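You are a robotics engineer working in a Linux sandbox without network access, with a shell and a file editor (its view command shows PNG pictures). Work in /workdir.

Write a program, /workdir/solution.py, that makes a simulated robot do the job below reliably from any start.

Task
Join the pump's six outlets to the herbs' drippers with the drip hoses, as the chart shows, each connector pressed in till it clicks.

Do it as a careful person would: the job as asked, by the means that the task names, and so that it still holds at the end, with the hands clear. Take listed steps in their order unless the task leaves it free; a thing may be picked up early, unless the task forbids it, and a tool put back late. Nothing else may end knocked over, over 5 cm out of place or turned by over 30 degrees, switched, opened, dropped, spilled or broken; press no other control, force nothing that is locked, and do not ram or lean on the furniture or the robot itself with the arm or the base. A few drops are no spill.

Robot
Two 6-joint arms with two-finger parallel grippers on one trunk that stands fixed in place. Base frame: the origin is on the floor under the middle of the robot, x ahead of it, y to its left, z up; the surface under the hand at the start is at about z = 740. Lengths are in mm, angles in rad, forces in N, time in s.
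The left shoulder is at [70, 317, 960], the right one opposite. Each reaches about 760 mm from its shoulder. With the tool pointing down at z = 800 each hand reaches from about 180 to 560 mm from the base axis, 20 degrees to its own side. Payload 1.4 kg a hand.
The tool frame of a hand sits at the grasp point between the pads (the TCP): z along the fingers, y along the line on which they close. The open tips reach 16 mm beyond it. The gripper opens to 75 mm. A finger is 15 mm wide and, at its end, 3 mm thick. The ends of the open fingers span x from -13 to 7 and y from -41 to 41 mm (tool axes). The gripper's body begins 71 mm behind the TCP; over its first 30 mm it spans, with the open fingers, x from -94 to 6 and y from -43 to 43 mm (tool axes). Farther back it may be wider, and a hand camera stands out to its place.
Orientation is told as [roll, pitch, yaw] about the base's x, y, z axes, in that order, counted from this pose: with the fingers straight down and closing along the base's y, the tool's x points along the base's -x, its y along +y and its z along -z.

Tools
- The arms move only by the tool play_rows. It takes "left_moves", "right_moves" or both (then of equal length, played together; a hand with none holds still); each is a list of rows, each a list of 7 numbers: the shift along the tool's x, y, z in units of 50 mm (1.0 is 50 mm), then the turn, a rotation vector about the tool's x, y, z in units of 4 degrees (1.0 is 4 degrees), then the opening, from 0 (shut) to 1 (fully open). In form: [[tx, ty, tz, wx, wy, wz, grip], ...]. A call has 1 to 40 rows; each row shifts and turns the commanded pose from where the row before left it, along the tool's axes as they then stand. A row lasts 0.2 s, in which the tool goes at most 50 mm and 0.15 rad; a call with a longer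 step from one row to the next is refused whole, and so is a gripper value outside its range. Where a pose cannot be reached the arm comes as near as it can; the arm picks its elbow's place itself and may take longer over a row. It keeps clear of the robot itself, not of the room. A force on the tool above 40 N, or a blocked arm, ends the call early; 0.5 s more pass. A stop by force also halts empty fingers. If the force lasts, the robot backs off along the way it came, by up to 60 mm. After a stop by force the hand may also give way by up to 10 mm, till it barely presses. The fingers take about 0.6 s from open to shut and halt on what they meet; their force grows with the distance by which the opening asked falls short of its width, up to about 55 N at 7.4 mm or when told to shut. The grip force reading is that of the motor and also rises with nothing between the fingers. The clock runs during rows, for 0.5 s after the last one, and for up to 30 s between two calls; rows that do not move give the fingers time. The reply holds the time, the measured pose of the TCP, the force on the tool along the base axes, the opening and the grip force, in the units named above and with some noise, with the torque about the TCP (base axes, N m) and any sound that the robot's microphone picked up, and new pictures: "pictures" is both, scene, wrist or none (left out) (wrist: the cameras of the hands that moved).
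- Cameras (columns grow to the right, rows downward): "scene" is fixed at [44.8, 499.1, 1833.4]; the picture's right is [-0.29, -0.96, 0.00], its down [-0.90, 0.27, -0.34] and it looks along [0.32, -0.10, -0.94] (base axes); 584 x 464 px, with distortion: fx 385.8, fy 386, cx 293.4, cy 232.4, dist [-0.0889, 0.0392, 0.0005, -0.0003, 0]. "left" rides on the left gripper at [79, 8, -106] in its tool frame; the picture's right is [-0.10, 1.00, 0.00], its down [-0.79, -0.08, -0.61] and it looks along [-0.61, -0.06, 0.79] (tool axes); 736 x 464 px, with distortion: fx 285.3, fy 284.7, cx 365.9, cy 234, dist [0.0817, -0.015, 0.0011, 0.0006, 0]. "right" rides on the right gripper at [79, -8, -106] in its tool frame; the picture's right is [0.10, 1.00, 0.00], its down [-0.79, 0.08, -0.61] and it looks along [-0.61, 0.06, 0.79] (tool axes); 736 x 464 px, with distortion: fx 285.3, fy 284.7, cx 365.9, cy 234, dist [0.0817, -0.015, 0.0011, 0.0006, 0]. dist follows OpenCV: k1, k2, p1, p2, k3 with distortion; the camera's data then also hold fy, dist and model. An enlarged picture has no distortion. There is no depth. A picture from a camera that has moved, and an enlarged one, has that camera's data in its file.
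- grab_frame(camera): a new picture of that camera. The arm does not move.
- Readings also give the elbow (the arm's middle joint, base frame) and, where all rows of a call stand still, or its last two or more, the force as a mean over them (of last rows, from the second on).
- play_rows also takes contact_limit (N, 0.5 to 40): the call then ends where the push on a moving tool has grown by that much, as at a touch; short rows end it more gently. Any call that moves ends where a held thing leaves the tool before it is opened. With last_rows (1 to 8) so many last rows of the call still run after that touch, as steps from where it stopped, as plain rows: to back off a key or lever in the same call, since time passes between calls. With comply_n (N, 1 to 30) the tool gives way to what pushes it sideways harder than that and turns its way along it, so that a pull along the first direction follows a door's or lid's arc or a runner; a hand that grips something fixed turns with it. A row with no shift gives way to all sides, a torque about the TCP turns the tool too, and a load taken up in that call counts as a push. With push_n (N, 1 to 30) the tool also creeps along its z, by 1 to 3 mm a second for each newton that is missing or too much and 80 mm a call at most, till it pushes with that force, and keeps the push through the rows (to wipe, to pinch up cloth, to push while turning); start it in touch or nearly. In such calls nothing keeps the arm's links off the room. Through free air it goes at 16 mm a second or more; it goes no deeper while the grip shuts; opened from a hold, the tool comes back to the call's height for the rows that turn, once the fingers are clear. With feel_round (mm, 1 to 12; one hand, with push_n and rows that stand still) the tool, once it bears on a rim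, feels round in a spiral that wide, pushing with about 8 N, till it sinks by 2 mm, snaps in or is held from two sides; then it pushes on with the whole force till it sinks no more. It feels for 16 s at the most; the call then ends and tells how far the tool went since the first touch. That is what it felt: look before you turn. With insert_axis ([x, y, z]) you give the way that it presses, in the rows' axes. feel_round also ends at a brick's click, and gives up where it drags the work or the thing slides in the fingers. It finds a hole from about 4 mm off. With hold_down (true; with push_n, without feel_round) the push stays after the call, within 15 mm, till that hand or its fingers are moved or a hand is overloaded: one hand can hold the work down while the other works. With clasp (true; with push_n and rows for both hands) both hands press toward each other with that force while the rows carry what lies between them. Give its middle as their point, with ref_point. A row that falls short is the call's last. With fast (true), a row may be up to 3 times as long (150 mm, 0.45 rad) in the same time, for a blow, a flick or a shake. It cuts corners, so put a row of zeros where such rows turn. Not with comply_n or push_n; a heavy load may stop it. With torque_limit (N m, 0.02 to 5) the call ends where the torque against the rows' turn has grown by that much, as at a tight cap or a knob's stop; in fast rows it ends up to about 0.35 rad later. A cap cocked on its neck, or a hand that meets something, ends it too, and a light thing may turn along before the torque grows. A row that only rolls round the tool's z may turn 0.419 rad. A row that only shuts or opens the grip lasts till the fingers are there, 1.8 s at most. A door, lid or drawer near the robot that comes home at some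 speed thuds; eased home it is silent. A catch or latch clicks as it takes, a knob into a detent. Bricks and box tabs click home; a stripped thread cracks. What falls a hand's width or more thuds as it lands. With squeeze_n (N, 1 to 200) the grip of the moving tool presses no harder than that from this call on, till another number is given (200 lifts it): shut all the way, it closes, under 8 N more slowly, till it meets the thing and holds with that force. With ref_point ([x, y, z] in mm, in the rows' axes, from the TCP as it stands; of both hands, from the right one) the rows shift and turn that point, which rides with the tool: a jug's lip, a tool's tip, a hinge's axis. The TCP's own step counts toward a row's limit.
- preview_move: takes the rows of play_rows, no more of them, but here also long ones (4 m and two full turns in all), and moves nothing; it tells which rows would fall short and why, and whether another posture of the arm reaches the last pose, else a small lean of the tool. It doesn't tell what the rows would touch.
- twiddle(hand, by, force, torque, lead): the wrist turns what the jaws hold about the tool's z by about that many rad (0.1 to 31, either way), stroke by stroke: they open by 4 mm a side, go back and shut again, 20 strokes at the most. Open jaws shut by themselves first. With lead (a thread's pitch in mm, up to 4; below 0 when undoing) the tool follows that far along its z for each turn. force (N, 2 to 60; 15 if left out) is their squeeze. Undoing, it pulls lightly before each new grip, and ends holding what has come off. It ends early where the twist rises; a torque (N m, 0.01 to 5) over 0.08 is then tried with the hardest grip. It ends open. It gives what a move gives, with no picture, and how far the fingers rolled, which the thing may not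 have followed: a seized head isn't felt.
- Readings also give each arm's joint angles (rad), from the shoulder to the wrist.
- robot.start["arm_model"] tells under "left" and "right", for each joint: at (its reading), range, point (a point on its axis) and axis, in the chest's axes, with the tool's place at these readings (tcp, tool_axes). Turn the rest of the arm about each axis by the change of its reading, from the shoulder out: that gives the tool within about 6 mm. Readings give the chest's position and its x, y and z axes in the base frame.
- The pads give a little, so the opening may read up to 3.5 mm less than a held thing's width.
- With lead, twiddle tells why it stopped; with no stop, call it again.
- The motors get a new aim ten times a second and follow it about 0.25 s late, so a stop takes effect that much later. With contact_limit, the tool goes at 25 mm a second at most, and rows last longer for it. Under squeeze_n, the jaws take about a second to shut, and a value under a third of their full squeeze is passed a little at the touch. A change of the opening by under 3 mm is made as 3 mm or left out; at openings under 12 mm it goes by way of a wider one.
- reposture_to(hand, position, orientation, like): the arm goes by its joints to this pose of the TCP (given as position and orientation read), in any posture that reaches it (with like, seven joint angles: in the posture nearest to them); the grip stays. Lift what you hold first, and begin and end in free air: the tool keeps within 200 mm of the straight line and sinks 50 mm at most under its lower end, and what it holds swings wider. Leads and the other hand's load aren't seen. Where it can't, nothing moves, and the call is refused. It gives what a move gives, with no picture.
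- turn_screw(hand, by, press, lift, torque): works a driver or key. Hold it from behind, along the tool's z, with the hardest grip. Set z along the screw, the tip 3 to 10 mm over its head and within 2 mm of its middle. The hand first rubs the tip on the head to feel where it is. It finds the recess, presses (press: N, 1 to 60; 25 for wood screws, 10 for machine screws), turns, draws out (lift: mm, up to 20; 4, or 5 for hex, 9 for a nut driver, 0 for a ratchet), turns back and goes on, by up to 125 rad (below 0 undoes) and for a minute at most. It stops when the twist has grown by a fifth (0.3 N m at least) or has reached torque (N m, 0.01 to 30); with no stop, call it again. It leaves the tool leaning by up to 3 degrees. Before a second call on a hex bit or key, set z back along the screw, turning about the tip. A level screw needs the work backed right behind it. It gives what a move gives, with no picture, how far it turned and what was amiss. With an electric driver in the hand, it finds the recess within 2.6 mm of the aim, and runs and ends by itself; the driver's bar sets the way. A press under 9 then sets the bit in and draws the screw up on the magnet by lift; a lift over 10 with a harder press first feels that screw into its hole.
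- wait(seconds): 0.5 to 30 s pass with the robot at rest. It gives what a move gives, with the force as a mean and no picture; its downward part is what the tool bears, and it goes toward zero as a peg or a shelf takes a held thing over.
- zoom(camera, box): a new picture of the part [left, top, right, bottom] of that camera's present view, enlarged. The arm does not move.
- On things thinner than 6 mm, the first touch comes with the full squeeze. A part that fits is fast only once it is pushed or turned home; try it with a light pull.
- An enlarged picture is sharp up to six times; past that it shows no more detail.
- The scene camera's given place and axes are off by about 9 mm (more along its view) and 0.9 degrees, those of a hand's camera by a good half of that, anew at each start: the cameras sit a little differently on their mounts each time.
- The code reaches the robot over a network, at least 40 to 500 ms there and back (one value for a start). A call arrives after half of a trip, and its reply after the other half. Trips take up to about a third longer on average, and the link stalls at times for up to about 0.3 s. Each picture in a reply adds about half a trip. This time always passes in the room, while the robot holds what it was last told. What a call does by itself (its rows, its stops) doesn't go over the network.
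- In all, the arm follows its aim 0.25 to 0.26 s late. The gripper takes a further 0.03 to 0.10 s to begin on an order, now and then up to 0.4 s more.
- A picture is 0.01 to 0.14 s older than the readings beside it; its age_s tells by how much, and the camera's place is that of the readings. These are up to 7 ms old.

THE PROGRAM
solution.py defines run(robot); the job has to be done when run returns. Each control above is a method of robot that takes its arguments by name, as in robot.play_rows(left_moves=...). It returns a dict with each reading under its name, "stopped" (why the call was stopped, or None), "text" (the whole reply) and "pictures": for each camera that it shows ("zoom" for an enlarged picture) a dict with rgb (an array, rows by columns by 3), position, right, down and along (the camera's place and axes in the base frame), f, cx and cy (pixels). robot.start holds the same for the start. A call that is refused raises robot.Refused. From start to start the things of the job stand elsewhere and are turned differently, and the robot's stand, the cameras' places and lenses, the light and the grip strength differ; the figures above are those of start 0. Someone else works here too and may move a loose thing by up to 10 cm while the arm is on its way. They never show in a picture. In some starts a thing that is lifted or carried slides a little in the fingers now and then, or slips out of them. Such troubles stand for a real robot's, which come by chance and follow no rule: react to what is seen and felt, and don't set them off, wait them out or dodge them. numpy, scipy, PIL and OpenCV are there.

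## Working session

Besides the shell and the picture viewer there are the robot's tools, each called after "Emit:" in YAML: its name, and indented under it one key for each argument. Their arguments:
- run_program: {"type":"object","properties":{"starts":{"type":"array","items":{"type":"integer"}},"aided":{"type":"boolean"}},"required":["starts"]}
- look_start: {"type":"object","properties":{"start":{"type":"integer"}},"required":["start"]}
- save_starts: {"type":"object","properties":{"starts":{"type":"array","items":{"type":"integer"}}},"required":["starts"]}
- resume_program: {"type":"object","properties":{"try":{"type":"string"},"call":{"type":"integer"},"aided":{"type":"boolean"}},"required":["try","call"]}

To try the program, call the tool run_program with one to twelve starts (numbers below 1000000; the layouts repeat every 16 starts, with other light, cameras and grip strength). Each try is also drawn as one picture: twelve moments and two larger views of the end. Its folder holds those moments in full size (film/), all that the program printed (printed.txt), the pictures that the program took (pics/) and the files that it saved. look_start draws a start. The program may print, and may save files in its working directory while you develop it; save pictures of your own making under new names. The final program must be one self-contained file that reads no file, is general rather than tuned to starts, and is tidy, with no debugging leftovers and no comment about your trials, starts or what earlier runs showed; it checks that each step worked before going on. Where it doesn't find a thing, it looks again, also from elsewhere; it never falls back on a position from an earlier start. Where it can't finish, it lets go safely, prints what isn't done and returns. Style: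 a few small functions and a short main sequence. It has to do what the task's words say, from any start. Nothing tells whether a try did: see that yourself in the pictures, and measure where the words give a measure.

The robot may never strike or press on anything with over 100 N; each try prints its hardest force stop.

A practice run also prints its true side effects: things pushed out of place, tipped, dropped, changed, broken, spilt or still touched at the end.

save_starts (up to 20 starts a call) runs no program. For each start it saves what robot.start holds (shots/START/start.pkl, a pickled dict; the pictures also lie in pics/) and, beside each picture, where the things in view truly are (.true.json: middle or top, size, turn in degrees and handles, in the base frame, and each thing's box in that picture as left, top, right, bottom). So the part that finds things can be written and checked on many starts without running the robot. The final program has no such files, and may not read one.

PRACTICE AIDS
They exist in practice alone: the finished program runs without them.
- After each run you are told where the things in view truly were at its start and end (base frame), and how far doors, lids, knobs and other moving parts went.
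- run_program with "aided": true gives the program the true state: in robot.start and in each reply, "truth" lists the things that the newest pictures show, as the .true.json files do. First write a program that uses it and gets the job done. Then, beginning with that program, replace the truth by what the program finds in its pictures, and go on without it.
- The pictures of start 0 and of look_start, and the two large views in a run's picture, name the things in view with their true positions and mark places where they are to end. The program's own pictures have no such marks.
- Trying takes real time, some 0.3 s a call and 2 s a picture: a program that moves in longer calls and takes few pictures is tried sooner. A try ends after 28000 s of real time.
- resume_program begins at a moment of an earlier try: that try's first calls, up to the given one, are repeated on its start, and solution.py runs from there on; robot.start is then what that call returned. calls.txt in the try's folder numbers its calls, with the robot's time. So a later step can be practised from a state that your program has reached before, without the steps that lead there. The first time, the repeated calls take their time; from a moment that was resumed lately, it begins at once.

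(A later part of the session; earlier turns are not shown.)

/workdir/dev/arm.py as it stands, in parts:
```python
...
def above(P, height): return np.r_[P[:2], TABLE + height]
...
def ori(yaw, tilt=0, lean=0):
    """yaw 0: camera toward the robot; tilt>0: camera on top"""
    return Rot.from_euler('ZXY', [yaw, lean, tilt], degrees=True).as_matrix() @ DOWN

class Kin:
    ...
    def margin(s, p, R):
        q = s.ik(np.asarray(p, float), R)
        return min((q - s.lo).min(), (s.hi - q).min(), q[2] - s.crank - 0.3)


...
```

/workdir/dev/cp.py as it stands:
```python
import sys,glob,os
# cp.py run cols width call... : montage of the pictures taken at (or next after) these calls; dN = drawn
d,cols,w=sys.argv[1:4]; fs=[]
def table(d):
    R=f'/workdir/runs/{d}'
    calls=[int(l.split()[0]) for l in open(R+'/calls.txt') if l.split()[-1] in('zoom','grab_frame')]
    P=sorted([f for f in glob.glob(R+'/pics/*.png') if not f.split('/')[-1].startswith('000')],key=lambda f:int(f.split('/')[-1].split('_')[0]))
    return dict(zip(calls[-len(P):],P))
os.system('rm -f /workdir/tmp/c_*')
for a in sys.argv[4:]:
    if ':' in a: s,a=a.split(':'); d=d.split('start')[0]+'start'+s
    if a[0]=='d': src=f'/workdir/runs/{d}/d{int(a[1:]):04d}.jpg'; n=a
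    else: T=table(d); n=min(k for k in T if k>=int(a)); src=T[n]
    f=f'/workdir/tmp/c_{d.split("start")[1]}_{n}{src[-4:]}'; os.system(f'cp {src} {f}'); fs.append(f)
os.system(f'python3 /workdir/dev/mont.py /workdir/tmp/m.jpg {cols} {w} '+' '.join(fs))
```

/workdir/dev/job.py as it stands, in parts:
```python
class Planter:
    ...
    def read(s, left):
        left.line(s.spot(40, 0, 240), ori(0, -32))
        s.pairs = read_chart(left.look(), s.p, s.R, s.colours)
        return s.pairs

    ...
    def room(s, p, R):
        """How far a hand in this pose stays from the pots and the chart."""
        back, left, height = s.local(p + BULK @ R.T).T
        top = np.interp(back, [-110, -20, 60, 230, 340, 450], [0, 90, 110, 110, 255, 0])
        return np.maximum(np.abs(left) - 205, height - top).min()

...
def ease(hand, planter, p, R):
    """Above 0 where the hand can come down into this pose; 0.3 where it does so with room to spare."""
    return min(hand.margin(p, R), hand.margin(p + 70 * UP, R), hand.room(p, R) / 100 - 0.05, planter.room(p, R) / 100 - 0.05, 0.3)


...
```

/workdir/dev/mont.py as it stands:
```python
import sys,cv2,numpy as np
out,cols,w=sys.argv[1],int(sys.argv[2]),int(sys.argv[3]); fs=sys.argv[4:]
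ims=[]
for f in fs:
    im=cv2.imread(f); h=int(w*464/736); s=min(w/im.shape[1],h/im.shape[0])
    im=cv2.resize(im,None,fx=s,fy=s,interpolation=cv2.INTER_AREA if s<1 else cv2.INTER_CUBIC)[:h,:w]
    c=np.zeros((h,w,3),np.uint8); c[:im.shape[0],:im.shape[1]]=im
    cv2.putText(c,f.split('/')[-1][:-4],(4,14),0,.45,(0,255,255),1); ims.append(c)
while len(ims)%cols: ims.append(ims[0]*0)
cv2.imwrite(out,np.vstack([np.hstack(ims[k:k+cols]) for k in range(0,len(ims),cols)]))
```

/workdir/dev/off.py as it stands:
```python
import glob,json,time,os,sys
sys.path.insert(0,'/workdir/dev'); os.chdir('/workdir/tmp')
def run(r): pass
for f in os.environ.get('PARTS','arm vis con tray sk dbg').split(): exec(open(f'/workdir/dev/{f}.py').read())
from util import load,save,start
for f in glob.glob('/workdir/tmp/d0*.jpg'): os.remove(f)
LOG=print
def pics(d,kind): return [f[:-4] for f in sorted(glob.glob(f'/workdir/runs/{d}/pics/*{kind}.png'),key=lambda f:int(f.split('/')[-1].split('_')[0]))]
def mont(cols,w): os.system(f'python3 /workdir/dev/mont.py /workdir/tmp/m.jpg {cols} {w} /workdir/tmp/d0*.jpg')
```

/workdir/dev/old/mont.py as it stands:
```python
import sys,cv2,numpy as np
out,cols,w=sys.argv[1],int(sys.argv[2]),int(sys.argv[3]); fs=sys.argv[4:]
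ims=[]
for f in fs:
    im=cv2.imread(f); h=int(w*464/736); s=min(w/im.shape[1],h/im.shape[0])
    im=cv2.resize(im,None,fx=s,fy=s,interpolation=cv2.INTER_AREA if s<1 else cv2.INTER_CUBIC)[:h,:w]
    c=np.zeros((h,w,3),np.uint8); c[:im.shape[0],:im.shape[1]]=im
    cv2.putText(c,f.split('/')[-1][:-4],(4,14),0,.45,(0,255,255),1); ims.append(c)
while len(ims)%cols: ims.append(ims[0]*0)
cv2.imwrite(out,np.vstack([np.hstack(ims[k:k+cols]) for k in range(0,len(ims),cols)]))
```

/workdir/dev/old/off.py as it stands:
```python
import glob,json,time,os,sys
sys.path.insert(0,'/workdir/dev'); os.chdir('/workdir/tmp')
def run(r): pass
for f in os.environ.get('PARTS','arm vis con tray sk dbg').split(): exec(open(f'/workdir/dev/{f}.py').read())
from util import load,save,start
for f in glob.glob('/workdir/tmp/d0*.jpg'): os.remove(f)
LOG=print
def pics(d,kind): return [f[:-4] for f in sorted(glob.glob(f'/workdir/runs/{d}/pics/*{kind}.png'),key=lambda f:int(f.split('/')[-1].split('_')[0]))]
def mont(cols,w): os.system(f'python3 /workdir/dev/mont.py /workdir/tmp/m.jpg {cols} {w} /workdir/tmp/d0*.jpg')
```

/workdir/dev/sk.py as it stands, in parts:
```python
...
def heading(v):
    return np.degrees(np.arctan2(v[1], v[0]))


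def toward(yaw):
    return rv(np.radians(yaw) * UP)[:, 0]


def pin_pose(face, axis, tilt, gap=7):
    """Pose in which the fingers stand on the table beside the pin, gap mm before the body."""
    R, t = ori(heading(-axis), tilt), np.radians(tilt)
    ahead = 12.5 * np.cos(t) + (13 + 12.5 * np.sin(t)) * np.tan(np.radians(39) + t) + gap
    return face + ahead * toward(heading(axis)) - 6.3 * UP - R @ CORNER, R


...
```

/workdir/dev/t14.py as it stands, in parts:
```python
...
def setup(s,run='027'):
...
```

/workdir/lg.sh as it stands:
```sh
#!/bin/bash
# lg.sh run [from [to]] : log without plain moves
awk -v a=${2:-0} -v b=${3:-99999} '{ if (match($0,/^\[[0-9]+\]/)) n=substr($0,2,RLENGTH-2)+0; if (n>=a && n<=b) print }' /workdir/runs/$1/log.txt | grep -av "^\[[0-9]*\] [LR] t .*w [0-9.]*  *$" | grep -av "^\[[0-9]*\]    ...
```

```bash
cd /workdir; cat dev/t14.py; W=170 ./lg.sh 043_start54 | grep -a "JOINED\|lying\|option\|clasp waist\|TROUBLE" | sed -n 1,70p
```

```text
import os; os.environ['PARTS']='arm vis con tray sk job dbg'
exec(open('/workdir/dev/off.py').read())
import pickle
def setup(s,run='027'):
    st=pickle.load(open(f'/workdir/shots/{s%16}/start.pkl','rb'))
    class Rb: start=st
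    hs=[]
    for n in('left','right'):
        a=Arm.__new__(Arm); _init(a,Rb,n); hs.append(a)
    d=pickle.load(open(f'/workdir/runs/{run}_start{s}/state.pkl','rb'))
    pl=Planter.__new__(Planter); pl.__dict__=d['planter']
    for h in hs: h.offset,h.tint=d[h.name]
    return hs[0],hs[1],pl
if __name__=='__main__':
    L,R,pl=setup(9)
    print(L.L,L.w,L.r0,L.base,L.lo,L.hi,L.crank)
    for p in ([407.6,129.5,856.5],[418.6,151.9,864]):
        p=np.array(p);Ro=ori(64,35); W=p+Ro@L.w
        print(pl.room(p,Ro),(W-pl.origin)@pl.flat,np.degrees(L.ik(p,Ro)))
[44] lying (([ 305.92, -116.84, 738.49]), ([-1. , -0.03, -0.01])) 0.0
[44] lying (([305.87, -76.14, 737.09]), ([-1. , -0.02, 0.01])) 0.000376506
[44] lying (([368.79, 98. , 734.11]), ([-0.97, -0.25, 0. ])) 0.0
[44] lying (([376.49, 56.88, 738.41]), ([-0.97, -0.26, 0. ])) 0.0
[53] clasp waist (([14.48, 0.32, 12.73]), ([ 0.99, -0. , 0.13]))
[62] lying (([488.37, 64.73, 736.94]), ([-0.91, 0.4 , 0.01])) 0.10086989
[62] lying (([371.54, 56.43, 744.32]), ([-0.96, -0.27, 0.02])) 0.0
[62] lying (([461.13, -38.57, 751.91]), ([-1. , -0.02, -0.06])) 0.0
[62] lying (([365.81, 98.4 , 736.43]), ([-0.97, -0.26, 0.01])) 0.0
[62] option (([371.54, 56.43, 744.32]), ([-0.96, -0.27, 0.02]), -32) 0.3
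[78] option (([365.81, 98.4 , 736.43]), ([-0.97, -0.26, 0.01]), -32) 0.26705567849934114
[177] JOINED 1 6
[180] lying (([485.95, 62.85, 739.56]), ([-0.91, 0.41, 0.02])) 0.0
[180] lying (([459.13, -39.74, 753.7 ]), ([-1. , -0.02, -0.05])) 0.0
[180] option (([459.13, -39.74, 753.7 ]), ([-1. , -0.02, -0.05]), -32) 0.3
[185] option (([485.95, 62.85, 739.56]), ([-0.91, 0.41, 0.02]), -32) 0.060287414497931235
[194] clasp waist (([13.4 , -0.17, 9.43]), ([0.99, 0. , 0.12]))
[203] lying (([328.19, -31.92, 741.38]), ([-1. , -0.01, 0. ])) 0.0
[203] lying (([342.71, -84.73, 746.13]), ([-1. , -0.05, -0.08])) 0.0
[203] option (([342.71, -84.73, 746.13]), ([-1. , -0.05, -0.08]), -24) 0.008738772428543762
[203] option (([328.19, -31.92, 741.38]), ([-1. , -0.01, 0. ]), -24) -0.1384549558901202
[212] clasp waist (([13.57, -0.71, 10.13]), ([ 0.98, -0. , 0.21]))
[221] lying (([329.95, -55.47, 744.04]), ([-0.97, -0.25, 0.02])) 0.12893684
[221] lying (([345.2 , -89.31, 746.86]), ([-0.99, -0.07, -0.08])) 0.0
[221] option (([345.2 , -89.31, 746.86]), ([-0.99, -0.07, -0.08]), -24) 0.03577070187017825
[221] option (([329.95, -55.47, 744.04]), ([-0.97, -0.25, 0.02]), -24) -1.3635331244816848
[230] clasp waist (([11.92, 0.25, 10.41]), ([ 0.97, -0. , 0.23]))
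[239] lying (([329.75, -53.66, 743.17]), ([-0.98, -0.19, 0.02])) 0.14109877
[239] lying (([342.6 , -85.39, 748.28]), ([-1. , 0.02, -0.08])) 0.0
[239] option (([342.6 , -85.39, 748.28]), ([-1. , 0.02, -0.08]), -24) 0.005843258088614495
[239] option (([329.75, -53.66, 743.17]), ([-0.98, -0.19, 0.02]), -24) -1.507482445147855
[248] clasp waist (([12.8 , 0.94, 10.21]), ([ 0.97, -0. , 0.25]))
[257] lying (([325.7 , -61.96, 736.56]), ([-0.91, -0.41, -0.01])) 0.0
[257] lying (([346.2 , -88.67, 746.6 ]), ([-0.98, -0.2 , -0.08])) 0.0
[257] option (([346.2 , -88.67, 746.6 ]), ([-0.98, -0.2 , -0.08]), -24) 0.0714570897790452
[262] option (([325.7 , -61.96, 736.56]), ([-0.91, -0.41, -0.01]), -24) -0.03243715934884392
[271] clasp waist (([12.4 , -0.23, 9.91]), ([0.97, 0. , 0.25]))
[280] lying (([324.52, -26.35, 738.64]), ([-1. , 0.01, -0.01])) 0.0
[280] lying (([343. , -85.5 , 745.16]), ([-0.99, -0.09, -0.08])) 0.0
[280] option (([343. , -85.5 , 745.16]), ([-0.99, -0.09, -0.08]), -24) 0.015549577845524715
[280] option (([324.52, -26.35, 738.64]), ([-1. , 0.01, -0.01]), -24) -0.17504271034529384
[289] clasp waist (([11.87, 0.39, 9.94]), ([ 0.97, -0. , 0.26]))
[298] lying (([315.5 , -60.29, 743.13]), ([-0.91, -0.42, 0.01])) 0.0
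[298] lying (([341.32, -88.23, 751.56]), ([-0.97, -0.24, -0.08])) 0.0
[298] option (([341.32, -88.23, 751.56]), ([-0.97, -0.24, -0.08]), -24) 0.03701018912606399
[298] option (([315.5 , -60.29, 743.13]), ([-0.91, -0.42, 0.01]), -24) -0.12456271248508813
[307] clasp waist (([11.03, 0.18, 11.13]), ([ 0.96, -0. , 0.26]))
[316] lying (([318.19, -61.03, 740.06]), ([-0.9 , -0.44, -0. ])) 0.0
[316] lying (([346.22, -87.79, 747.43]), ([-0.97, -0.24, -0.07])) 0.0
[316] option (([346.22, -87.79, 747.43]), ([-0.97, -0.24, -0.07]), -24) 0.08666485484319082
[321] option (([318.19, -61.03, 740.06]), ([-0.9 , -0.44, -0. ]), -24) -0.08763084736780741
[330] clasp waist (([11.96, -0.05, 10.08]), ([ 0.97, -0. , 0.24]))
[339] lying (([321.74, -64.31, 737.4 ]), ([-0.86, -0.5 , -0.01])) 0.0
[339] lying (([343.27, -87.57, 749.45]), ([-0.95, -0.29, -0.07])) 0.0
[339] option (([343.27, -87.57, 749.45]), ([-0.95, -0.29, -0.07]), -24) 0.07861129520791023
[344] option (([321.74, -64.31, 737.4 ]), ([-0.86, -0.5 , -0.01]), -32) 0.0016112178169268507
[353] clasp waist (([12.67, 0.92, 10.37]), ([ 0.97, -0. , 0.26]))
[362] lying (([325.52, -58.51, 737.1 ]), ([-0.97, -0.24, -0.01])) 0.0059848772
[362] lying (([340.49, -84.62, 746.3 ]), ([-1. , -0.02, -0.08])) 0.0
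[362] option (([340.49, -84.62, 746.3 ]), ([-1. , -0.02, -0.08]), -24) -0.015276331622110603
[362] option (([325.52, -58.51, 737.1 ]), ([-0.97, -0.24, -0.01]), -24) -0.18241723062138532
[371] clasp waist (([12.56, 0.22, 10.02]), ([0.96, 0. , 0.27]))
[380] lying (([329.3 , -56.58, 737.1 ]), ([-0.99, -0.16, -0.01])) 0.03894798
[380] lying (([339.89, -83.61, 748.56]), ([-1. , 0.02, -0.08])) 0.0
[380] option (([339.89, -83.61, 748.56]), ([-1. , 0.02, -0.08]), -24) -0.02107141309923634
[380] option (([329.3 , -56.58, 737.1 ]), ([-0.99, -0.16, -0.01]), -24) -0.4974671352363134
[389] clasp waist (([12.95, 0.27, 10.2 ]), ([ 0.96, -0. , 0.27]))
[398] lying (([315.44, -61.16, 739.63]), ([-0.9 , -0.44, -0. ])) 0.0
[398] lying (([341.63, -88.41, 749.57]), ([-0.94, -0.33, -0.08])) 0.0
[398] option (([341.63, -88.41, 749.57]), ([-0.94, -0.33, -0.08]), -24) 0.07896180698957779
```

```bash
cd /workdir && grep -an "TROUBLE" runs/043_start56/log.txt | head -4 | cut -c1-200; n=$(grep -an "TROUBLE" runs/043_start56/log.txt | head -1 | cut -d: -f1); sed -n "$((n-28)),$((n+14))p" runs/043_start56/log.txt | grep -av truth | cut -c1-260
```

```text
556:[408] TROUBLE the right hand fell short advance>take_second_end>turn_out>lift_any>pick_waist>reach_down>line>route>play
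578:[425] TROUBLE the right hand fell short advance>take_second_end>turn_out>lift_any>pick_waist>reach_down>line>route>play
582:[428] TROUBLE the right hand fell short recover>withdraw>line>route>play
586:[431] TROUBLE the right hand fell short recover>withdraw>line>route>play
[388] fit [318.53 -47.29 947.16] [-0.25 -0.59 -0.77] moved [2.65 0.87 0.24] 0.82
[389] L t 531.5 1 cmd [323.5 -35.5 968. ] err [ 0.2 -1.2  1. ] [-0.1 -0.2  0.3] F [-2.6  0.9 -0.6] w 35.8  
[390] L t 533.3 6 cmd [323.5 -35.5 968. ] err [-0.3 -1.5  1.4] [-0.1 -0.3  0.2] F [-0.2  0.2 -0.2] w 35.8  
[391] L t 535.1 6 cmd [323.7 -34.7 967.2] err [-0.4 -1.   0.1] [ 0.1 -0.1  0.3] F [ 1.3 -1.7  0.2] w 35.8  
[392] fit [319.04 -46.97 947.21] [-0.25 -0.59 -0.77] moved [0.51 0.32 0.06] 0.81
[392] clasp rear (array([ 3.71, -0.38, 23.12]), array([ 0.31, -0.  ,  0.95]))
[393] L t 536.6 2 cmd [323.7 -34.7 967.2] err [-0.6 -0.8  1.1] [ 0.1 -0.2 -0. ] F [-2.1  0.7  0.3] w 12.7  
[394] R t 537.8 2 cmd [320.5 -70.5 930.1] err [0.6 3.4 0.8] [ 0.1 -0.2 -0. ] F [ 0.2 -0.5 -0.7] w 21.7  
[395] R t 539.5 5 cmd [ 287.2 -141.6  929.1] err [-0.7  0.5  0.9] [-0.  -0.1 -0.3] F [-0.3  0.8 -2.9] w 21.7  
[396] R t 541.3 6 cmd [ 264.4 -258.2  970. ] err [-1.2 -2.3  1.1] [ 0.2 -0.4 -0.2] F [-1.6  0.4 -2.3] w 0.0  
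[397] L t 542.5 3 cmd [ 323.7  -34.7 1070. ] err [-1.   0.6  0.7] [-0.  -0.  -0.1] F [-2.3  1.7 -3.1] w 12.7  
[398] L t 543.6 2 cmd [ 330.    9. 1070.] err [-0.6  0.4  2.3] [ 0.1 -0.   0.2] F [ 2.2 -1.4  1. ] w 12.7  
[399] landing (array([ 330.  , -140.98,  740.  ]), 55) 0.34506481578447107 True
[400] L t 553.0 40 cmd [ 323.3 -148.3  953.1] err [-0.1 -0.8 -0.4] [-0.1 -0.1 -0.2] F [ 3.7 -5.7  1.2] w 12.8  
[401] L t 557.8 21 cmd [ 355.8 -104.1  860. ] err [-1.1 -0.5  2.3] [-0.  -0.2  0. ] F [-0.4  0.   0.2] w 12.7  
[402] L t 559.6 6 cmd [398.8 -42.7 845. ] err [-0.5 -0.9 -0.8] [ 0.  -0.2 -0. ] F [-2.7  0.2  1. ] w 12.7  
[403] seen (array([251.03, -96.7 , 740.78]), array([-0.84, -0.54,  0.03])) 0.0 []
[404] L t 561.0 2 cmd [413.2 -22.2 855. ] err [ 1.  -0.8  0.5] [-0.1 -0.1 -0. ] F [-4.9  1.7 -0.6] w 12.7  
[405] seen (array([250.55, -93.07, 738.61]), array([-0.84, -0.54,  0.05])) 0.0 []
[406] L t 562.2 2 cmd [427.5  -1.7 865. ] err [ 0.6 -1.   1.2] [-0.2 -0.  -0. ] F [-3.2  0.3  0.7] w 12.7  
[407] seen (array([263.12, -83.09, 737.86]), array([-0.79, -0.61,  0.06])) 0.0 []
[408] R t 564.8 8 cmd [275.7 -73.3 815.7] err [ -0.4 -19.8  15.3] [ 3.5 -2.6  3.1] F [-2.3 -0.5  0. ] w 28.0  ['right hand out of reach, approached as far as the arm can: row 8 (row 8: the arm would meet the other arm; short by 21.0 mm and 0.087 rad)']
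[408] TROUBLE the right hand fell short advance>take_second_end>turn_out>lift_any>pick_waist>reach_down>line>route>play
[410] R t 566.0 2 cmd [275.3 -93.1 831. ] err [0. 0. 0.] [0. 0. 0.] F [-1.1 -0.9  0. ] w 28.0  
[411] R t 567.6 5 cmd [279.6 -90.5 920.7] err [ 0.6  2.3 -1.8] [-0.1  0.  -0.1] F [ 1.9  1.2 -0.2] w 28.0  
[412] R t 570.7 12 cmd [ 325.8 -347.  1060. ] err [-2.7 -0.1 -1.4] [-0.3 -0.1 -0.5] F [ 1.3 -0.4 -0.8] w 28.0  
[413] R t 573.7 12 cmd [ 264.4 -258.2  970. ] err [-0.1  3.6 -0.8] [-0.4 -0.  -0.4] F [-0.5 -0.7  1.3] w 0.0  
[414] L t 575.5 6 cmd [ 427.5   -1.7 1070. ] err [ 1.  -0.6  1.1] [ 0.   0.3 -0. ] F [ 3.1 -0.5 -0.2] w 12.8  
[415] L t 576.7 3 cmd [ 330.    9. 1070.] err [ 2.1 -1.   0.3] [-0.1  0.2 -0.1] F [ 2.9 -1.2  1. ] w 12.8  
[416] landing (array([ 330.  , -140.98,  740.  ]), 55) 0.3458237856463278 False
[417] L t 586.0 40 cmd [ 348.2 -100.3  871.8] err [ 0.1 -0.4 -0.3] [-0.1 -0.2 -0.5] F [-3.   2.1 -0.7] w 12.8  
[418] L t 587.7 5 cmd [ 355.8 -104.1  860. ] err [-1.  -1.3  0.3] [ 0.2 -0.1 -0.3] F [ 4.6 -2.6 -0.3] w 12.8  
[419] L t 589.5 6 cmd [398.8 -42.7 845. ] err [-1.1  0.3  0.3] [ 0.2 -0.   0.1] F [-4.5  2.   0.5] w 12.8  
[420] seen (array([ 262.01, -123.14,  741.07]), array([-0.73, -0.69, -0.02])) 0.0 []
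```

```bash
cd /workdir && cat > dev/t40.py <<'E'
import sys; sys.argv=sys.argv[:1]
exec(open('/workdir/dev/t15.py').read())
for s in (54,56,57):
    try: L,R,pl=setup(s,'043')
    except Exception as e: print(s,e); continue
    print(s,'bench',pl.bench,'origin',pl.origin,heading(pl.flat[:,0]),'base',R.base)
    if s==54:
      for hd in (-20,0,20,40,60):
        print('heading',hd)
        for y in (-200,-140,-80,-20,40):
            print(y,np.array([max(ease(R,pl,*pin_pose(np.array([x,y,747.]),-toward(hd),t))-(t+32)/100 for t in (-32,-24)) for x in range(260,521,20)]))
E
python3 dev/t40.py; python3 dev/cp.py 043_start54 3 520 d0180 d0203 d0221 d0257 d0280 d0316 2>&1 | tail -1
```

```text
54 bench [330.   -13.24 740.  ] origin [250.43 387.67 740.  ] -2.450522157747164 base [  60.2 -299.8  960.2]
heading -20
-200 [-0.73 -0.53 -0.33 -0.13  0.07  0.26  0.3   0.3   0.3   0.3   0.3   0.3   0.3   0.3 ]
-140 [-0.73 -0.53 -0.33 -0.13  0.07  0.26  0.3   0.3   0.3   0.3   0.3   0.3   0.3   0.3 ]
-80 [-0.73 -0.53 -0.33 -0.13  0.07  0.26  0.3   0.3   0.3   0.3   0.3   0.3   0.3   0.3 ]
-20 [-0.73 -0.53 -0.33 -0.13  0.07  0.26  0.3   0.3   0.3   0.3   0.3   0.3   0.3   0.3 ]
40 [-0.73 -0.53 -0.33 -0.13  0.07  0.26  0.3   0.3   0.3   0.3   0.3   0.3   0.3   0.1 ]
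heading 0
-200 [-0.73 -0.62 -0.42 -0.22 -0.02  0.18  0.3   0.3   0.3   0.3   0.3   0.3   0.3   0.3 ]
-140 [-0.73 -0.62 -0.42 -0.22 -0.02  0.18  0.3   0.3   0.3   0.3   0.3   0.3   0.3   0.3 ]
-80 [-0.73 -0.62 -0.42 -0.22 -0.02  0.18  0.3   0.3   0.3   0.3   0.3   0.3   0.3   0.3 ]
-20 [-0.73 -0.62 -0.42 -0.22 -0.02  0.18  0.3   0.3   0.3   0.3   0.3   0.3   0.3   0.3 ]
40 [-0.73 -0.62 -0.42 -0.22 -0.02  0.18  0.3   0.3   0.3   0.3   0.3   0.3   0.3   0.3 ]
heading 20
-200 [-0.73 -0.53 -0.33 -0.13  0.07  0.26  0.3   0.3   0.3   0.3   0.3   0.3   0.3   0.3 ]
-140 [-0.73 -0.53 -0.33 -0.13  0.07  0.26  0.3   0.3   0.3   0.3   0.3   0.3   0.3   0.3 ]
-80 [-0.73 -0.53 -0.33 -0.13  0.07  0.26  0.3   0.3   0.3   0.3   0.3   0.3   0.3   0.3 ]
-20 [-0.73 -0.53 -0.33 -0.13  0.07  0.26  0.3   0.3   0.3   0.3   0.3   0.3   0.3   0.3 ]
40 [-0.73 -0.53 -0.33 -0.13  0.07  0.26  0.3   0.3   0.3   0.3   0.3   0.3   0.3   0.3 ]
heading 40
-200 [-0.46 -0.26 -0.06  0.14  0.3   0.3   0.3   0.3   0.3   0.3   0.3   0.3   0.3   0.3 ]
-140 [-0.46 -0.26 -0.06  0.14  0.3   0.3   0.3   0.3   0.3   0.3   0.3   0.3   0.3   0.3 ]
-80 [-0.46 -0.26 -0.06  0.14  0.3   0.3   0.3   0.3   0.3   0.3   0.3   0.3   0.3   0.3 ]
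-20 [-0.46 -0.26 -0.06  0.14  0.3   0.3   0.3   0.3   0.3   0.3   0.3   0.3   0.3   0.3 ]
40 [-0.46 -0.26 -0.06  0.14  0.3   0.3   0.3   0.3   0.3   0.3   0.3   0.3   0.3   0.3 ]
heading 60
-200 [-0.04  0.16  0.3   0.3   0.3   0.3   0.3   0.3   0.3   0.3   0.3   0.3   0.3   0.3 ]
-140 [-0.04  0.16  0.3   0.3   0.3   0.3   0.3   0.3   0.3   0.3   0.3   0.3   0.3   0.3 ]
-80 [-0.04  0.16  0.3   0.3   0.3   0.3   0.3   0.3   0.3   0.3   0.3   0.3   0.3   0.3 ]
-20 [-0.04  0.16  0.3   0.3   0.3   0.3   0.3   0.3   0.3   0.3   0.3   0.3   0.3   0.3 ]
40 [-0.04  0.16  0.3   0.3   0.3   0.3   0.3   0.3   0.3   0.3   0.3   0.3   0.3   0.3 ]
56 bench [330.   -50.98 740.  ] origin [306.88 350.14 740.  ] -4.040021490467158 base [  60. -300.  960.]
57 [Errno 2] No such file or directory: '/workdir/runs/043_start57/state.pkl'
```

View /workdir/tmp/m.jpg

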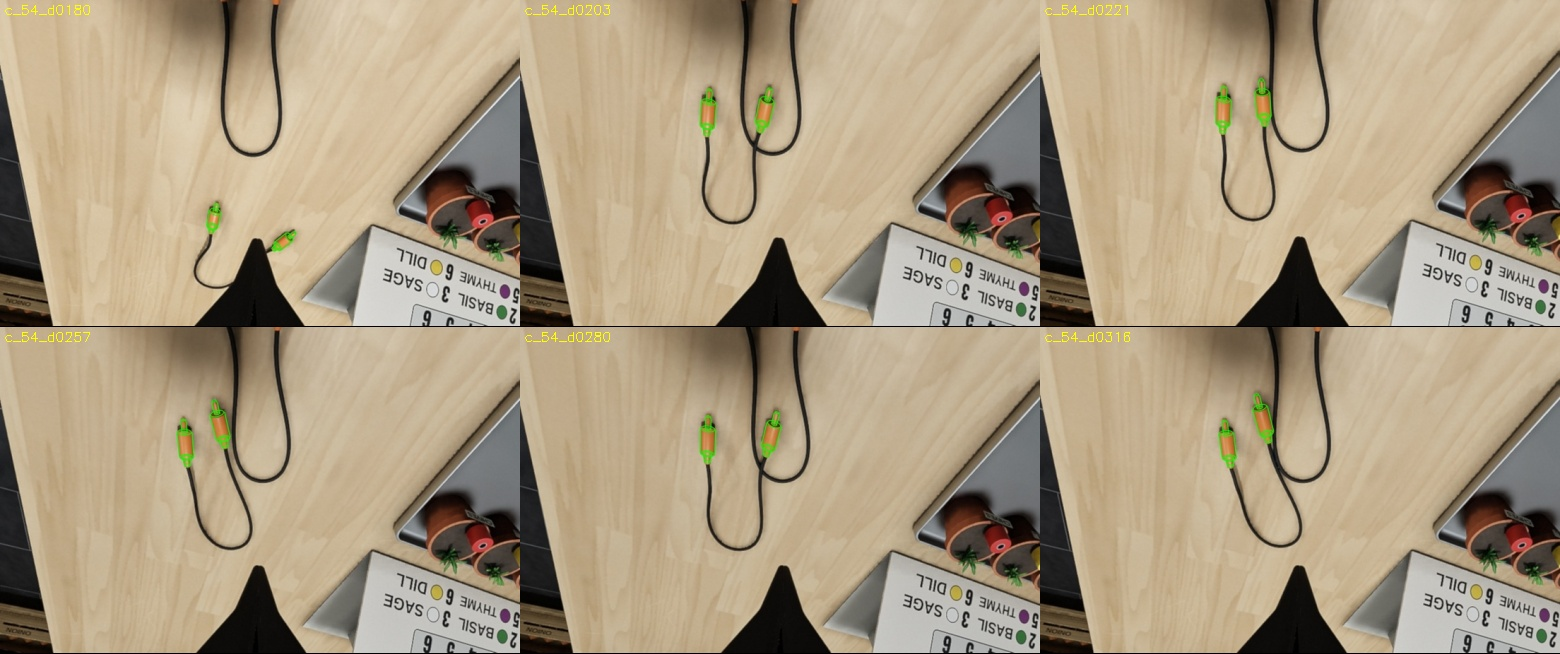

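```bash
cd /workdir && awk '{ if (match($0,/^\[[0-9]+\]/)) n=substr($0,2,RLENGTH-2)+0; if (n>=180 && n<=203) print }' runs/043_start54/log.txt | cut -c1-200
```

```text
[180]    truth [([332.0, 559.0, 833.0], 1), ([256.0, 456.0, 807.0], 2)]
[180] lying (array([485.95,  62.85, 739.56]), array([-0.91,  0.41,  0.02])) 0.0
[180] lying (array([459.13, -39.74, 753.7 ]), array([-1.  , -0.02, -0.05])) 0.0
[180] option (array([459.13, -39.74, 753.7 ]), array([-1.  , -0.02, -0.05]), -32) 0.3
[181] R t 253.2 8 cmd [438.2 -40.1 834.7] err [-1.8  0.3 -0.9] [ 0.3  0.4 -0.1] F [-2.2 -2.   0.4] w 26.1  
[182]    truth [([332.0, 559.0, 833.0], 1), ([256.0, 456.0, 807.0], 2)]
[182] fit [478.42 -14.93 738.64] [-0.95  0.01 -0.32] moved [ 19.29  24.8  -15.05] 0.91
[183] R t 254.8 3 cmd [457.5 -14.8 767.6] err [ 0.7  1.5 -2.3] [0.1 0.1 0.2] F [-4.1 -2.6  0.3] w 26.1  
[184]    truth [([332.0, 559.0, 833.0], 1), ([256.0, 456.0, 807.0], 2)]
[184] fit [478.69 -12.93 739.48] [-0.95  0.   -0.31] moved [0.27 2.   0.84] 0.87
[185] R t 256.3 3 cmd [457.5 -14.8 850. ] err [ 0.7  0.4 -3.6] [0.1 0.  0. ] F [ 2.3  1.1 -0.7] w 26.1  
[185] option (array([485.95,  62.85, 739.56]), array([-0.91,  0.41,  0.02]), -32) 0.060287414497931235
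[186] R t 257.8 4 cmd [470.2 -39.5 833.3] err [ 1.  -0.3  0.3] [-0.2 -0.1 -0.2] F [-5.8 -3.5 -0.6] w 29.0  
[187]    truth [([332.0, 559.0, 833.0], 1), ([256.0, 456.0, 807.0], 2)]
[187] fit [473.84 -13.5  742.8 ] [-0.96  0.01 -0.29] moved [ 14.72  26.23 -10.9 ] 0.9
[188] R t 259.3 2 cmd [484.4 -13.6 773.3] err [-0.3  0.7  0.2] [-0.2  0.1  0.3] F [-6.1 -4.5  0.6] w 29.0  
[189]    truth [([332.0, 559.0, 833.0], 1), ([256.0, 456.0, 807.0], 2)]
[189] fit [473.33 -11.55 744.49] [-0.96 -0.   -0.29] moved [-0.51  1.96  1.69] 0.9
[190] R t 260.6 2 cmd [483.9 -11.5 765. ] err [1.1 0.5 0.3] [-0.1  0.1  0.1] F [-2.3 -0.8  0.6] w 29.0  
[191] R t 261.7 2 cmd [483.9 -11.5 762.4] err [0.8 1.  0.5] [-0.1  0.   0.1] F [-3.5 -1.7  0.3] w 29.0  
[192] R t 262.7 2 cmd [483.9 -11.5 759.8] err [0.9 0.6 0.2] [-0.1  0.1  0.1] F [-0.8 -1.2  0.3] w 29.0  
[193] R t 263.8 2 cmd [483.9 -11.5 757.2] err [1.  0.3 0.7] [-0.1  0.1 -0. ] F [-0.7  0.   0.5] w 29.0  
[194] R t 264.8 2 cmd [483.9 -11.5 754.6] err [1.  0.2 1.5] [-0.1  0.  -0. ] F [-0.7 -0.5  2.5] w 29.0  
[194] clasp waist (array([13.4 , -0.17,  9.43]), array([0.99, 0.  , 0.12]))
[195] R t 266.1 2 cmd [483.9 -11.5 754.6] err [ 0.8 -1.4  1.4] [-0.6  0.2  0. ] F [-3.4 -1.9  2.3] w 12.9  
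[196] R t 267.5 3 cmd [483.9 -11.5 794.6] err [ 1.4  0.2 -1.9] [-0.4 -0.1  0. ] F [-5.5 -4.5 -0.1] w 12.9  
[197] R t 269.9 8 cmd [ 483.9  -11.5 1070. ] err [-0.9 -0.4 -2.2] [-0.   0.1  0.1] F [4.  3.4 3.6] w 12.9  
[198] R t 275.0 22 cmd [360.  -63.2 768.5] err [ 2.   0.3 -0.2] [ 0.2 -0.3  0. ] F [-1.4 -1.3  1.4] w 12.9  
[199] R t 276.2 2 cmd [360.4 -63.2 768.5] err [ 1.5 -0.2  0. ] [ 0.1 -0.1 -0.1] F [ 0.2  0.7 -0.7] w 39.9  
[200] R t 278.7 9 cmd [ 360.   -63.2 1040. ] err [-1.1  0.  -2.6] [-0.   0.2  0. ] F [1.5 0.8 0.5] w 39.9  
[201] L t 279.8 2 cmd [ 251.   490.7 1060. ] err [-1.2  1.  -1.4] [-0.1 -0.1  0.3] F [ 0.6 -0.2  0.9] w 21.8  
[202] R t 281.2 4 cmd [ 250.7  -30.7 1020. ] err [ 1.1 -1.5 -1.5] [ 0.2 -0.2  0.1] F [-0.7 -1.8  0.2] w 0.0  
[203]    truth [([332.0, 559.0, 833.0], 1), ([256.0, 456.0, 807.0], 2)]
[203] lying (array([328.19, -31.92, 741.38]), array([-1.  , -0.01,  0.  ])) 0.0
[203] lying (array([342.71, -84.73, 746.13]), array([-1.  , -0.05, -0.08])) 0.0
[203] option (array([342.71, -84.73, 746.13]), array([-1.  , -0.05, -0.08]), -24) 0.008738772428543762
[203] option (array([328.19, -31.92, 741.38]), array([-1.  , -0.01,  0.  ]), -24) -0.1384549558901202
```

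```bash
cd /workdir && cat dev/t31.py && python3 dev/t31.py 043 | tail -70 | cut -c1-150
```

```text
import re,glob,sys,numpy as np
def nums(s): return [float(x) for x in re.findall(r'-?\d+\.\d*(?:e-?\d+)?',s)]
res={'True':[],'False':[]}
for d in sorted(glob.glob(f'/workdir/runs/{sys.argv[1]}_start*')):
    L=[l for l in open(d+'/log.txt',errors='ignore') if re.match(r'\[\d+\] (landing|seen|TROUBLE|clasp|fit)',l)]
    for i,l in enumerate(L):
        if 'landing' in l:
            x=nums(l); seen=None; out='?'
            for m in L[i+1:]:
                if 'seen' in m and 'TROUBLE' not in m: seen=np.array(nums(m)[:6])
                if 'TROUBLE' in m: out='NO'; break
                if 'clasp' in m: out='ok' if 'pin' in m else 'waist'; break
            res[l.split()[-1]].append(f"{d.split('start')[1]}{l.split()[0]} {x[0]:.0f},{x[1]:.0f}"+('' if seen is None else f" ({seen[0]-x[0]:+.0f},{seen[1]-x[1]:+.0f}) {np.degrees(np.arctan2(-seen[4],-seen[3])):.0f}°")+' '+out)
for k,v in res.items():
    print(k)
    for i in range(0,len(v),4): print('   '+''.join(f'{a:42s}' for a in v[i:i+4]))
True
   47[117] 330,-165 (-29,+19) 56° ok         47[831] 345,-165 (+2,+24) 78° ok          48[519] 330,-158 (-1,+37) 78° ok          49[236] 355,-238 (+3,
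   49[366] 355,-238 (+7,+106) 77° ok         49[527] 355,-238 (+11,+105) 83° ok        49[696] 355,-238 (+12,+104) 83° ok        49[859] 355,-238 (+17
   52[114] 353,-143 (+10,+29) 66° ok         52[229] 323,-143 (+6,+25) 69° ok          52[647] 323,-143 (+8,+22) 72° ok          53[852] 338,-160 (+30
   54[97] 345,-103 (+3,-6) 85° ok            55[383] 330,-140 (+7,+11) 74° ok          55[838] 315,-140 (-29,+21) 63° ok         56[399] 330,-141 (-67
   58[133] 366,-202 (+38,+43) 89° ok         58[578] 336,-182 (+51,+91) 68° ok         61[134] 295,-150 (-26,+33) 62° ok         61[550] 340,-150 (+99
   62[130] 347,-148 (+27,+39) 72° ok         62[561] 332,-148 (+41,+60) 74° ok         62[887] 332,-148 (+28,+25) 77° ok         
False
   47[240] 345,-165 (-36,+13) 58° ok         47[484] 345,-165 (+61,+36) 41° ok         47[640] 330,-165 (+67,+49) 63° ok         47[1020] 345,-165 (-2
   48[114] 330,-158 (+47,+24) 67° ok         48[250] 345,-158 (-25,-19) 38° ok         48[371] 330,-158 (+75,+53) 41° ok         48[667] 345,-158 (+68
   48[811] 345,-158 (-26,-17) 49° ok         49[120] 355,-238 (-36,-18) 53° ok         52[354] 353,-143 (+77,+59) 40° ok         52[506] 323,-143 (-9,
   52[788] 353,-143 (-28,-17) 37° ok         53[118] 338,-160 (-10,+8) 43° ok          53[241] 338,-160 (+13,-4) 31° ok          53[374] 323,-160 (+22
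   53[535] 338,-160 (-9,+7) 43° ok           53[695] 338,-160 (+1,+23) 63° ok          55[135] 345,-140 (+5,-36) 40° ok          55[266] 330,-140 (+4,
   55[538] 330,-140 (-11,-34) 49° ok         55[687] 330,-140 (-12,-35) 53° ok         56[120] 315,-141 (+56,+50) 77° ok         56[263] 330,-141 (+8,
   56[416] 330,-141 (-58,+38) 45° NO         58[252] 321,-182 (+99,+57) 55° ok         58[392] 381,-202 (+7,-22) 29° ok          58[731] 321,-202 (-4,
   58[888] 321,-182 (+112,+71) 61° ok        61[259] 295,-150 (+23,+16) 46° ok         61[405] 325,-130 (-3,-13) 39° ok          61[726] 325,-150 (-15
   61[886] 340,-150 (-23,-24) 37° ok         62[267] 347,-148 (-18,-38) 34° ok         62[406] 332,-148 (+21,-18) 36° ok         62[735] 332,-148 (+11
```

```bash
cd /workdir; python3 dev/t31.py 042 | grep -o "[0-9]*\[[0-9]*\] [^kO]*NO" ; W=130 ./lg.sh 042_start37 | grep -a "seen\|landing\|TROUBLE" | sed -n 1,40p | cut -c1-110
cat > dev/t41.py <<'E'
import sys; sys.argv=sys.argv[:1]
exec(open('/workdir/dev/t15.py').read())
def drag_on(right, left, planter, face):
    def pose(reach, way, yaw, tilt): return above(face + reach * toward(way), 125), ori(yaw, tilt)
    def merit(o):
        reach, way = o[:2]; P=pose(*o)
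        end = above(face + (reach-183) * toward(way), 7)
        return min(left.margin(*P), planter.room(*P) / 100 - 0.08, ease(right, planter, *pin_pose(end, -toward(way), -32)) / 2, 0.1) - reach/5000 - abs(o[2]-way)/5000 + o[3]/2000
    o=max(product((210,235,260,285),range(0,90,10),(25,45,65),(35,20)),key=merit)
    return o, round(merit(o)+o[0]/5000-o[3]/2000,2)
for s in (54,56,49,61):
    L,R,pl=setup(s,'043'); print(s,pl.bench)
    for dy in (-120,-40,30):
        print([drag_on(R,L,pl,np.array([x,pl.bench[1]+dy,747])) for x in (230,260,290)])
E
python3 dev/t41.py | sed 's/np.float64//g'
```

```text
37[879] 320,-156 NO
37[911] 335,-156 NO
37[981] 320,-156 NO
37[1013] 335,-156 NO
37[1100] 350,-156 (+65,+66) -22° NO
37[1202] 350,-156 (+59,+63) -19° NO
43[837] 331,-159 (+17,-17) 61° NO
47[116] 330,-165 (-40,+21) 50° NO
47[282] 330,-165 (-72,+82) 28° NO
47[1205] 330,-165 (-99,+100) 15° NO
47[1328] 345,-165 (-25,+24) 84° NO
32[219] 330,-157 (-60,+65) 43° NO
32[424] 330,-157 (+56,+37) -148° NO
37[895] 350,-156 NO
37[997] 335,-156 NO
37[1084] 320,-136 (+60,+66) -28° NO
37[1116] 320,-156 (+60,+66) -27° NO
37[1186] 320,-156 (+60,+56) -20° NO
37[1218] 335,-156 (+60,+60) -19° NO
42[418] 325,-203 (-28,+135) 33° NO
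42[783] 325,-203 (-15,-11) 42° NO
47[265] 330,-165 (-20,+194) -33° NO
47[298] 345,-145 (-16,+202) -42° NO
47[994] 345,-165 (-40,+171) -4° NO
47[1188] 330,-165 (-73,+180) -29° NO
47[1221] 330,-165 (-63,+191) -33° NO
47[1311] 330,-165 (-53,+208) -42° NO
47[1345] 330,-165 (-40,+209) -56° NO
47[1453] 330,-165 (-34,+23) 39° NO
[120] landing (([ 349.6 , -155.68, 740. ]), 55) 0.33599442684403635 False
[125] seen (([ 336.46, -148.55, 752.78]), ([-0.73, -0.67, -0.1 ])) 0.0 [(146, 0), (171, 0)]
[274] landing (([ 334.6 , -155.68, 740. ]), 55) 0.3393076096571672 False
[279] seen (([ 332.66, -151.95, 753.4 ]), ([-0.89, -0.45, -0.09])) 0.0007922314 []
[409] landing (([ 349.6 , -155.68, 740. ]), 55) 0.34904274388850365 True
[413] seen (([ 377.04, -112.15, 747.77]), ([-0.31, -0.95, -0.03])) 0.0 []
[566] landing (([ 334.6 , -135.68, 740. ]), 55) 0.33460846399639893 False
[570] seen (([ 349.19, -142.33, 751.97]), ([-0.62, -0.78, -0.1 ])) 0.0 []
[755] landing (([ 349.6 , -155.68, 740. ]), 55) 0.3404397880753054 False
[760] seen (([ 332.61, -149.39, 753.26]), ([-0.76, -0.63, -0.11])) 0.0 []
[788] TROUBLE a socket is not to be seen advance>plug_first_end>plug_in>find_hole>hover
[800] TROUBLE a socket is not to be seen advance>plug_first_end>plug_in>find_hole>hover
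[812] TROUBLE a socket is not to be seen advance>plug_first_end>plug_in>find_hole>hover
[879] landing (([ 319.6 , -155.68, 740. ]), 55) 0.34616130479430285 True
[887] TROUBLE the second end does not lie free advance>take_second_end
[895] landing (([ 349.6 , -155.68, 740. ]), 55) 0.3490206545987663 False
[903] TROUBLE the second end does not lie free advance>take_second_end
[911] landing (([ 334.6 , -155.68, 740. ]), 55) 0.3426316675919964 True
[919] TROUBLE the second end does not lie free advance>take_second_end
[981] landing (([ 319.6 , -155.68, 740. ]), 55) 0.34937705846909645 True
[989] TROUBLE the second end does not lie free advance>take_second_end
[997] landing (([ 334.6 , -155.68, 740. ]), 55) 0.3466874996582728 False
[1005] TROUBLE the second end does not lie free advance>take_second_end
[1013] landing (([ 334.6 , -155.68, 740. ]), 55) 0.3472821255084268 True
[1021] TROUBLE the second end does not lie free advance>take_second_end
[1084] landing (([ 319.6 , -135.68, 740. ]), 55) 0.3295657929737457 False
[1088] seen (([362.88, -97.23, 749.17]), ([-0.73, 0.68, -0.03])) 0.0139377825 []
[1090] seen (([367.72, -90.18, 751.31]), ([-0.9 , 0.43, -0.01])) 0.010899849 []
[1092] seen (([379.98, -69.77, 752.22]), ([-0.88, 0.47, -0.02])) 0.0050977347 []
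[1092] TROUBLE the second end does not lie free advance>take_second_end
[1100] landing (([ 349.6 , -155.68, 740. ]), 55) 0.3380239976377417 True
[1104] seen (([ 396.86, -125.42, 753.42]), ([-0.9 , 0.43, -0.02])) 0.011810523 []
[1106] seen (([ 403.85, -111.78, 753.88]), ([-0.94, 0.35, -0.02])) 0.0158109 []
[1108] seen (([414.87, -89.3 , 754.85]), ([-0.92, 0.38, -0.01])) 0.024432104 []
[1108] TROUBLE the second end does not lie free advance>take_second_end
[1116] landing (([ 319.6 , -155.68, 740. ]), 55) 0.33938700352767054 False
[1119] seen (([ 364.89, -113.78, 749.94]), ([-0.74, 0.67, -0.03])) 0.010810429 []
[1121] seen (([ 368.24, -108.89, 752.37]), ([-0.89, 0.46, -0.02])) 0.0046522026 []
[1123] seen (([379.79, -89.44, 752.92]), ([-0.89, 0.45, -0.01])) 0.011712475 []
[1123] TROUBLE the second end does not lie free advance>take_second_end
54 [330.   -13.24 740.  ]
[((285, 70, 65, 35), (0.09)), ((210, 70, 65, 35), 0.1), ((210, 60, 65, 35), 0.1)]
[((285, 70, 65, 35), (0.09)), ((210, 70, 65, 35), 0.1), ((210, 70, 65, 35), 0.1)]
[((285, 70, 65, 35), (0.09)), ((210, 70, 65, 35), 0.1), ((210, 70, 65, 35), 0.1)]
56 [330.   -50.98 740.  ]
[((285, 70, 65, 35), (0.09)), ((210, 70, 65, 35), 0.1), ((210, 60, 65, 35), 0.1)]
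[((285, 70, 65, 35), (0.09)), ((210, 70, 65, 35), 0.1), ((210, 60, 65, 35), 0.1)]
[((285, 70, 65, 35), (0.09)), ((210, 70, 65, 35), 0.1), ((210, 60, 65, 35), 0.1)]
49 [ 370.   -147.65  740.  ]
[((285, 70, 65, 35), (0.09)), ((210, 70, 65, 35), 0.1), ((210, 60, 65, 35), 0.1)]
[((285, 70, 65, 35), (0.09)), ((210, 70, 65, 35), 0.1), ((210, 60, 65, 35), 0.1)]
[((285, 70, 65, 35), (0.09)), ((210, 70, 65, 35), 0.1), ((210, 60, 65, 35), 0.1)]
61 [340.24 -59.66 740.  ]
[((285, 70, 65, 35), (0.09)), ((210, 70, 65, 35), 0.1), ((210, 60, 65, 35), 0.1)]
[((285, 70, 65, 35), (0.09)), ((210, 70, 65, 35), 0.1), ((210, 60, 65, 35), 0.1)]
[((285, 70, 65, 35), (0.09)), ((210, 70, 65, 35), 0.1), ((210, 60, 65, 35), 0.1)]
```

```bash
cd /workdir && sed -i 's|return min(left.margin(\*P), planter.room|return min(left.margin(*P), -planter.local(P[0])[1]/100-2.5, planter.room|' dev/t41.py && python3 dev/t41.py | sed 's/np.float64//g'
```

```text
54 [330.   -13.24 740.  ]
[((285, 60, 65, 35), (0.08)), ((210, 70, 65, 35), 0.1), ((210, 60, 65, 35), 0.1)]
[((285, 20, 65, 20), (-0.05)), ((210, 60, 65, 35), (0.04)), ((210, 50, 45, 20), (0.05))]
[((260, 10, 65, 20), (-0.19)), ((235, 10, 65, 20), (-0.16)), ((210, 20, 65, 20), (-0.13))]
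56 [330.   -50.98 740.  ]
[((285, 60, 65, 35), (0.08)), ((210, 70, 65, 35), 0.1), ((210, 60, 65, 35), 0.1)]
[((285, 40, 65, 20), (-0.03)), ((210, 60, 65, 35), (0.04)), ((210, 50, 65, 35), 0.1)]
[((260, 20, 65, 20), (-0.16)), ((235, 30, 65, 20), (-0.09)), ((210, 30, 65, 20), (-0.05))]
49 [ 370.   -147.65  740.  ]
[((285, 60, 65, 35), (0.08)), ((210, 70, 65, 35), 0.1), ((210, 60, 65, 35), 0.1)]
[((285, 40, 65, 35), (0.01)), ((285, 40, 65, 35), 0.1), ((210, 50, 65, 35), 0.1)]
[((260, 30, 65, 35), (-0.13)), ((260, 30, 65, 35), (-0.04)), ((210, 30, 65, 35), (-0.05))]
61 [340.24 -59.66 740.  ]
[((285, 60, 65, 35), (0.08)), ((210, 70, 65, 35), 0.1), ((210, 60, 65, 35), 0.1)]
[((285, 40, 65, 35), (0.01)), ((210, 60, 65, 35), (0.05)), ((210, 60, 65, 35), 0.1)]
[((260, 30, 65, 35), (-0.13)), ((260, 20, 65, 20), (-0.04)), ((210, 30, 65, 20), (-0.05))]
```

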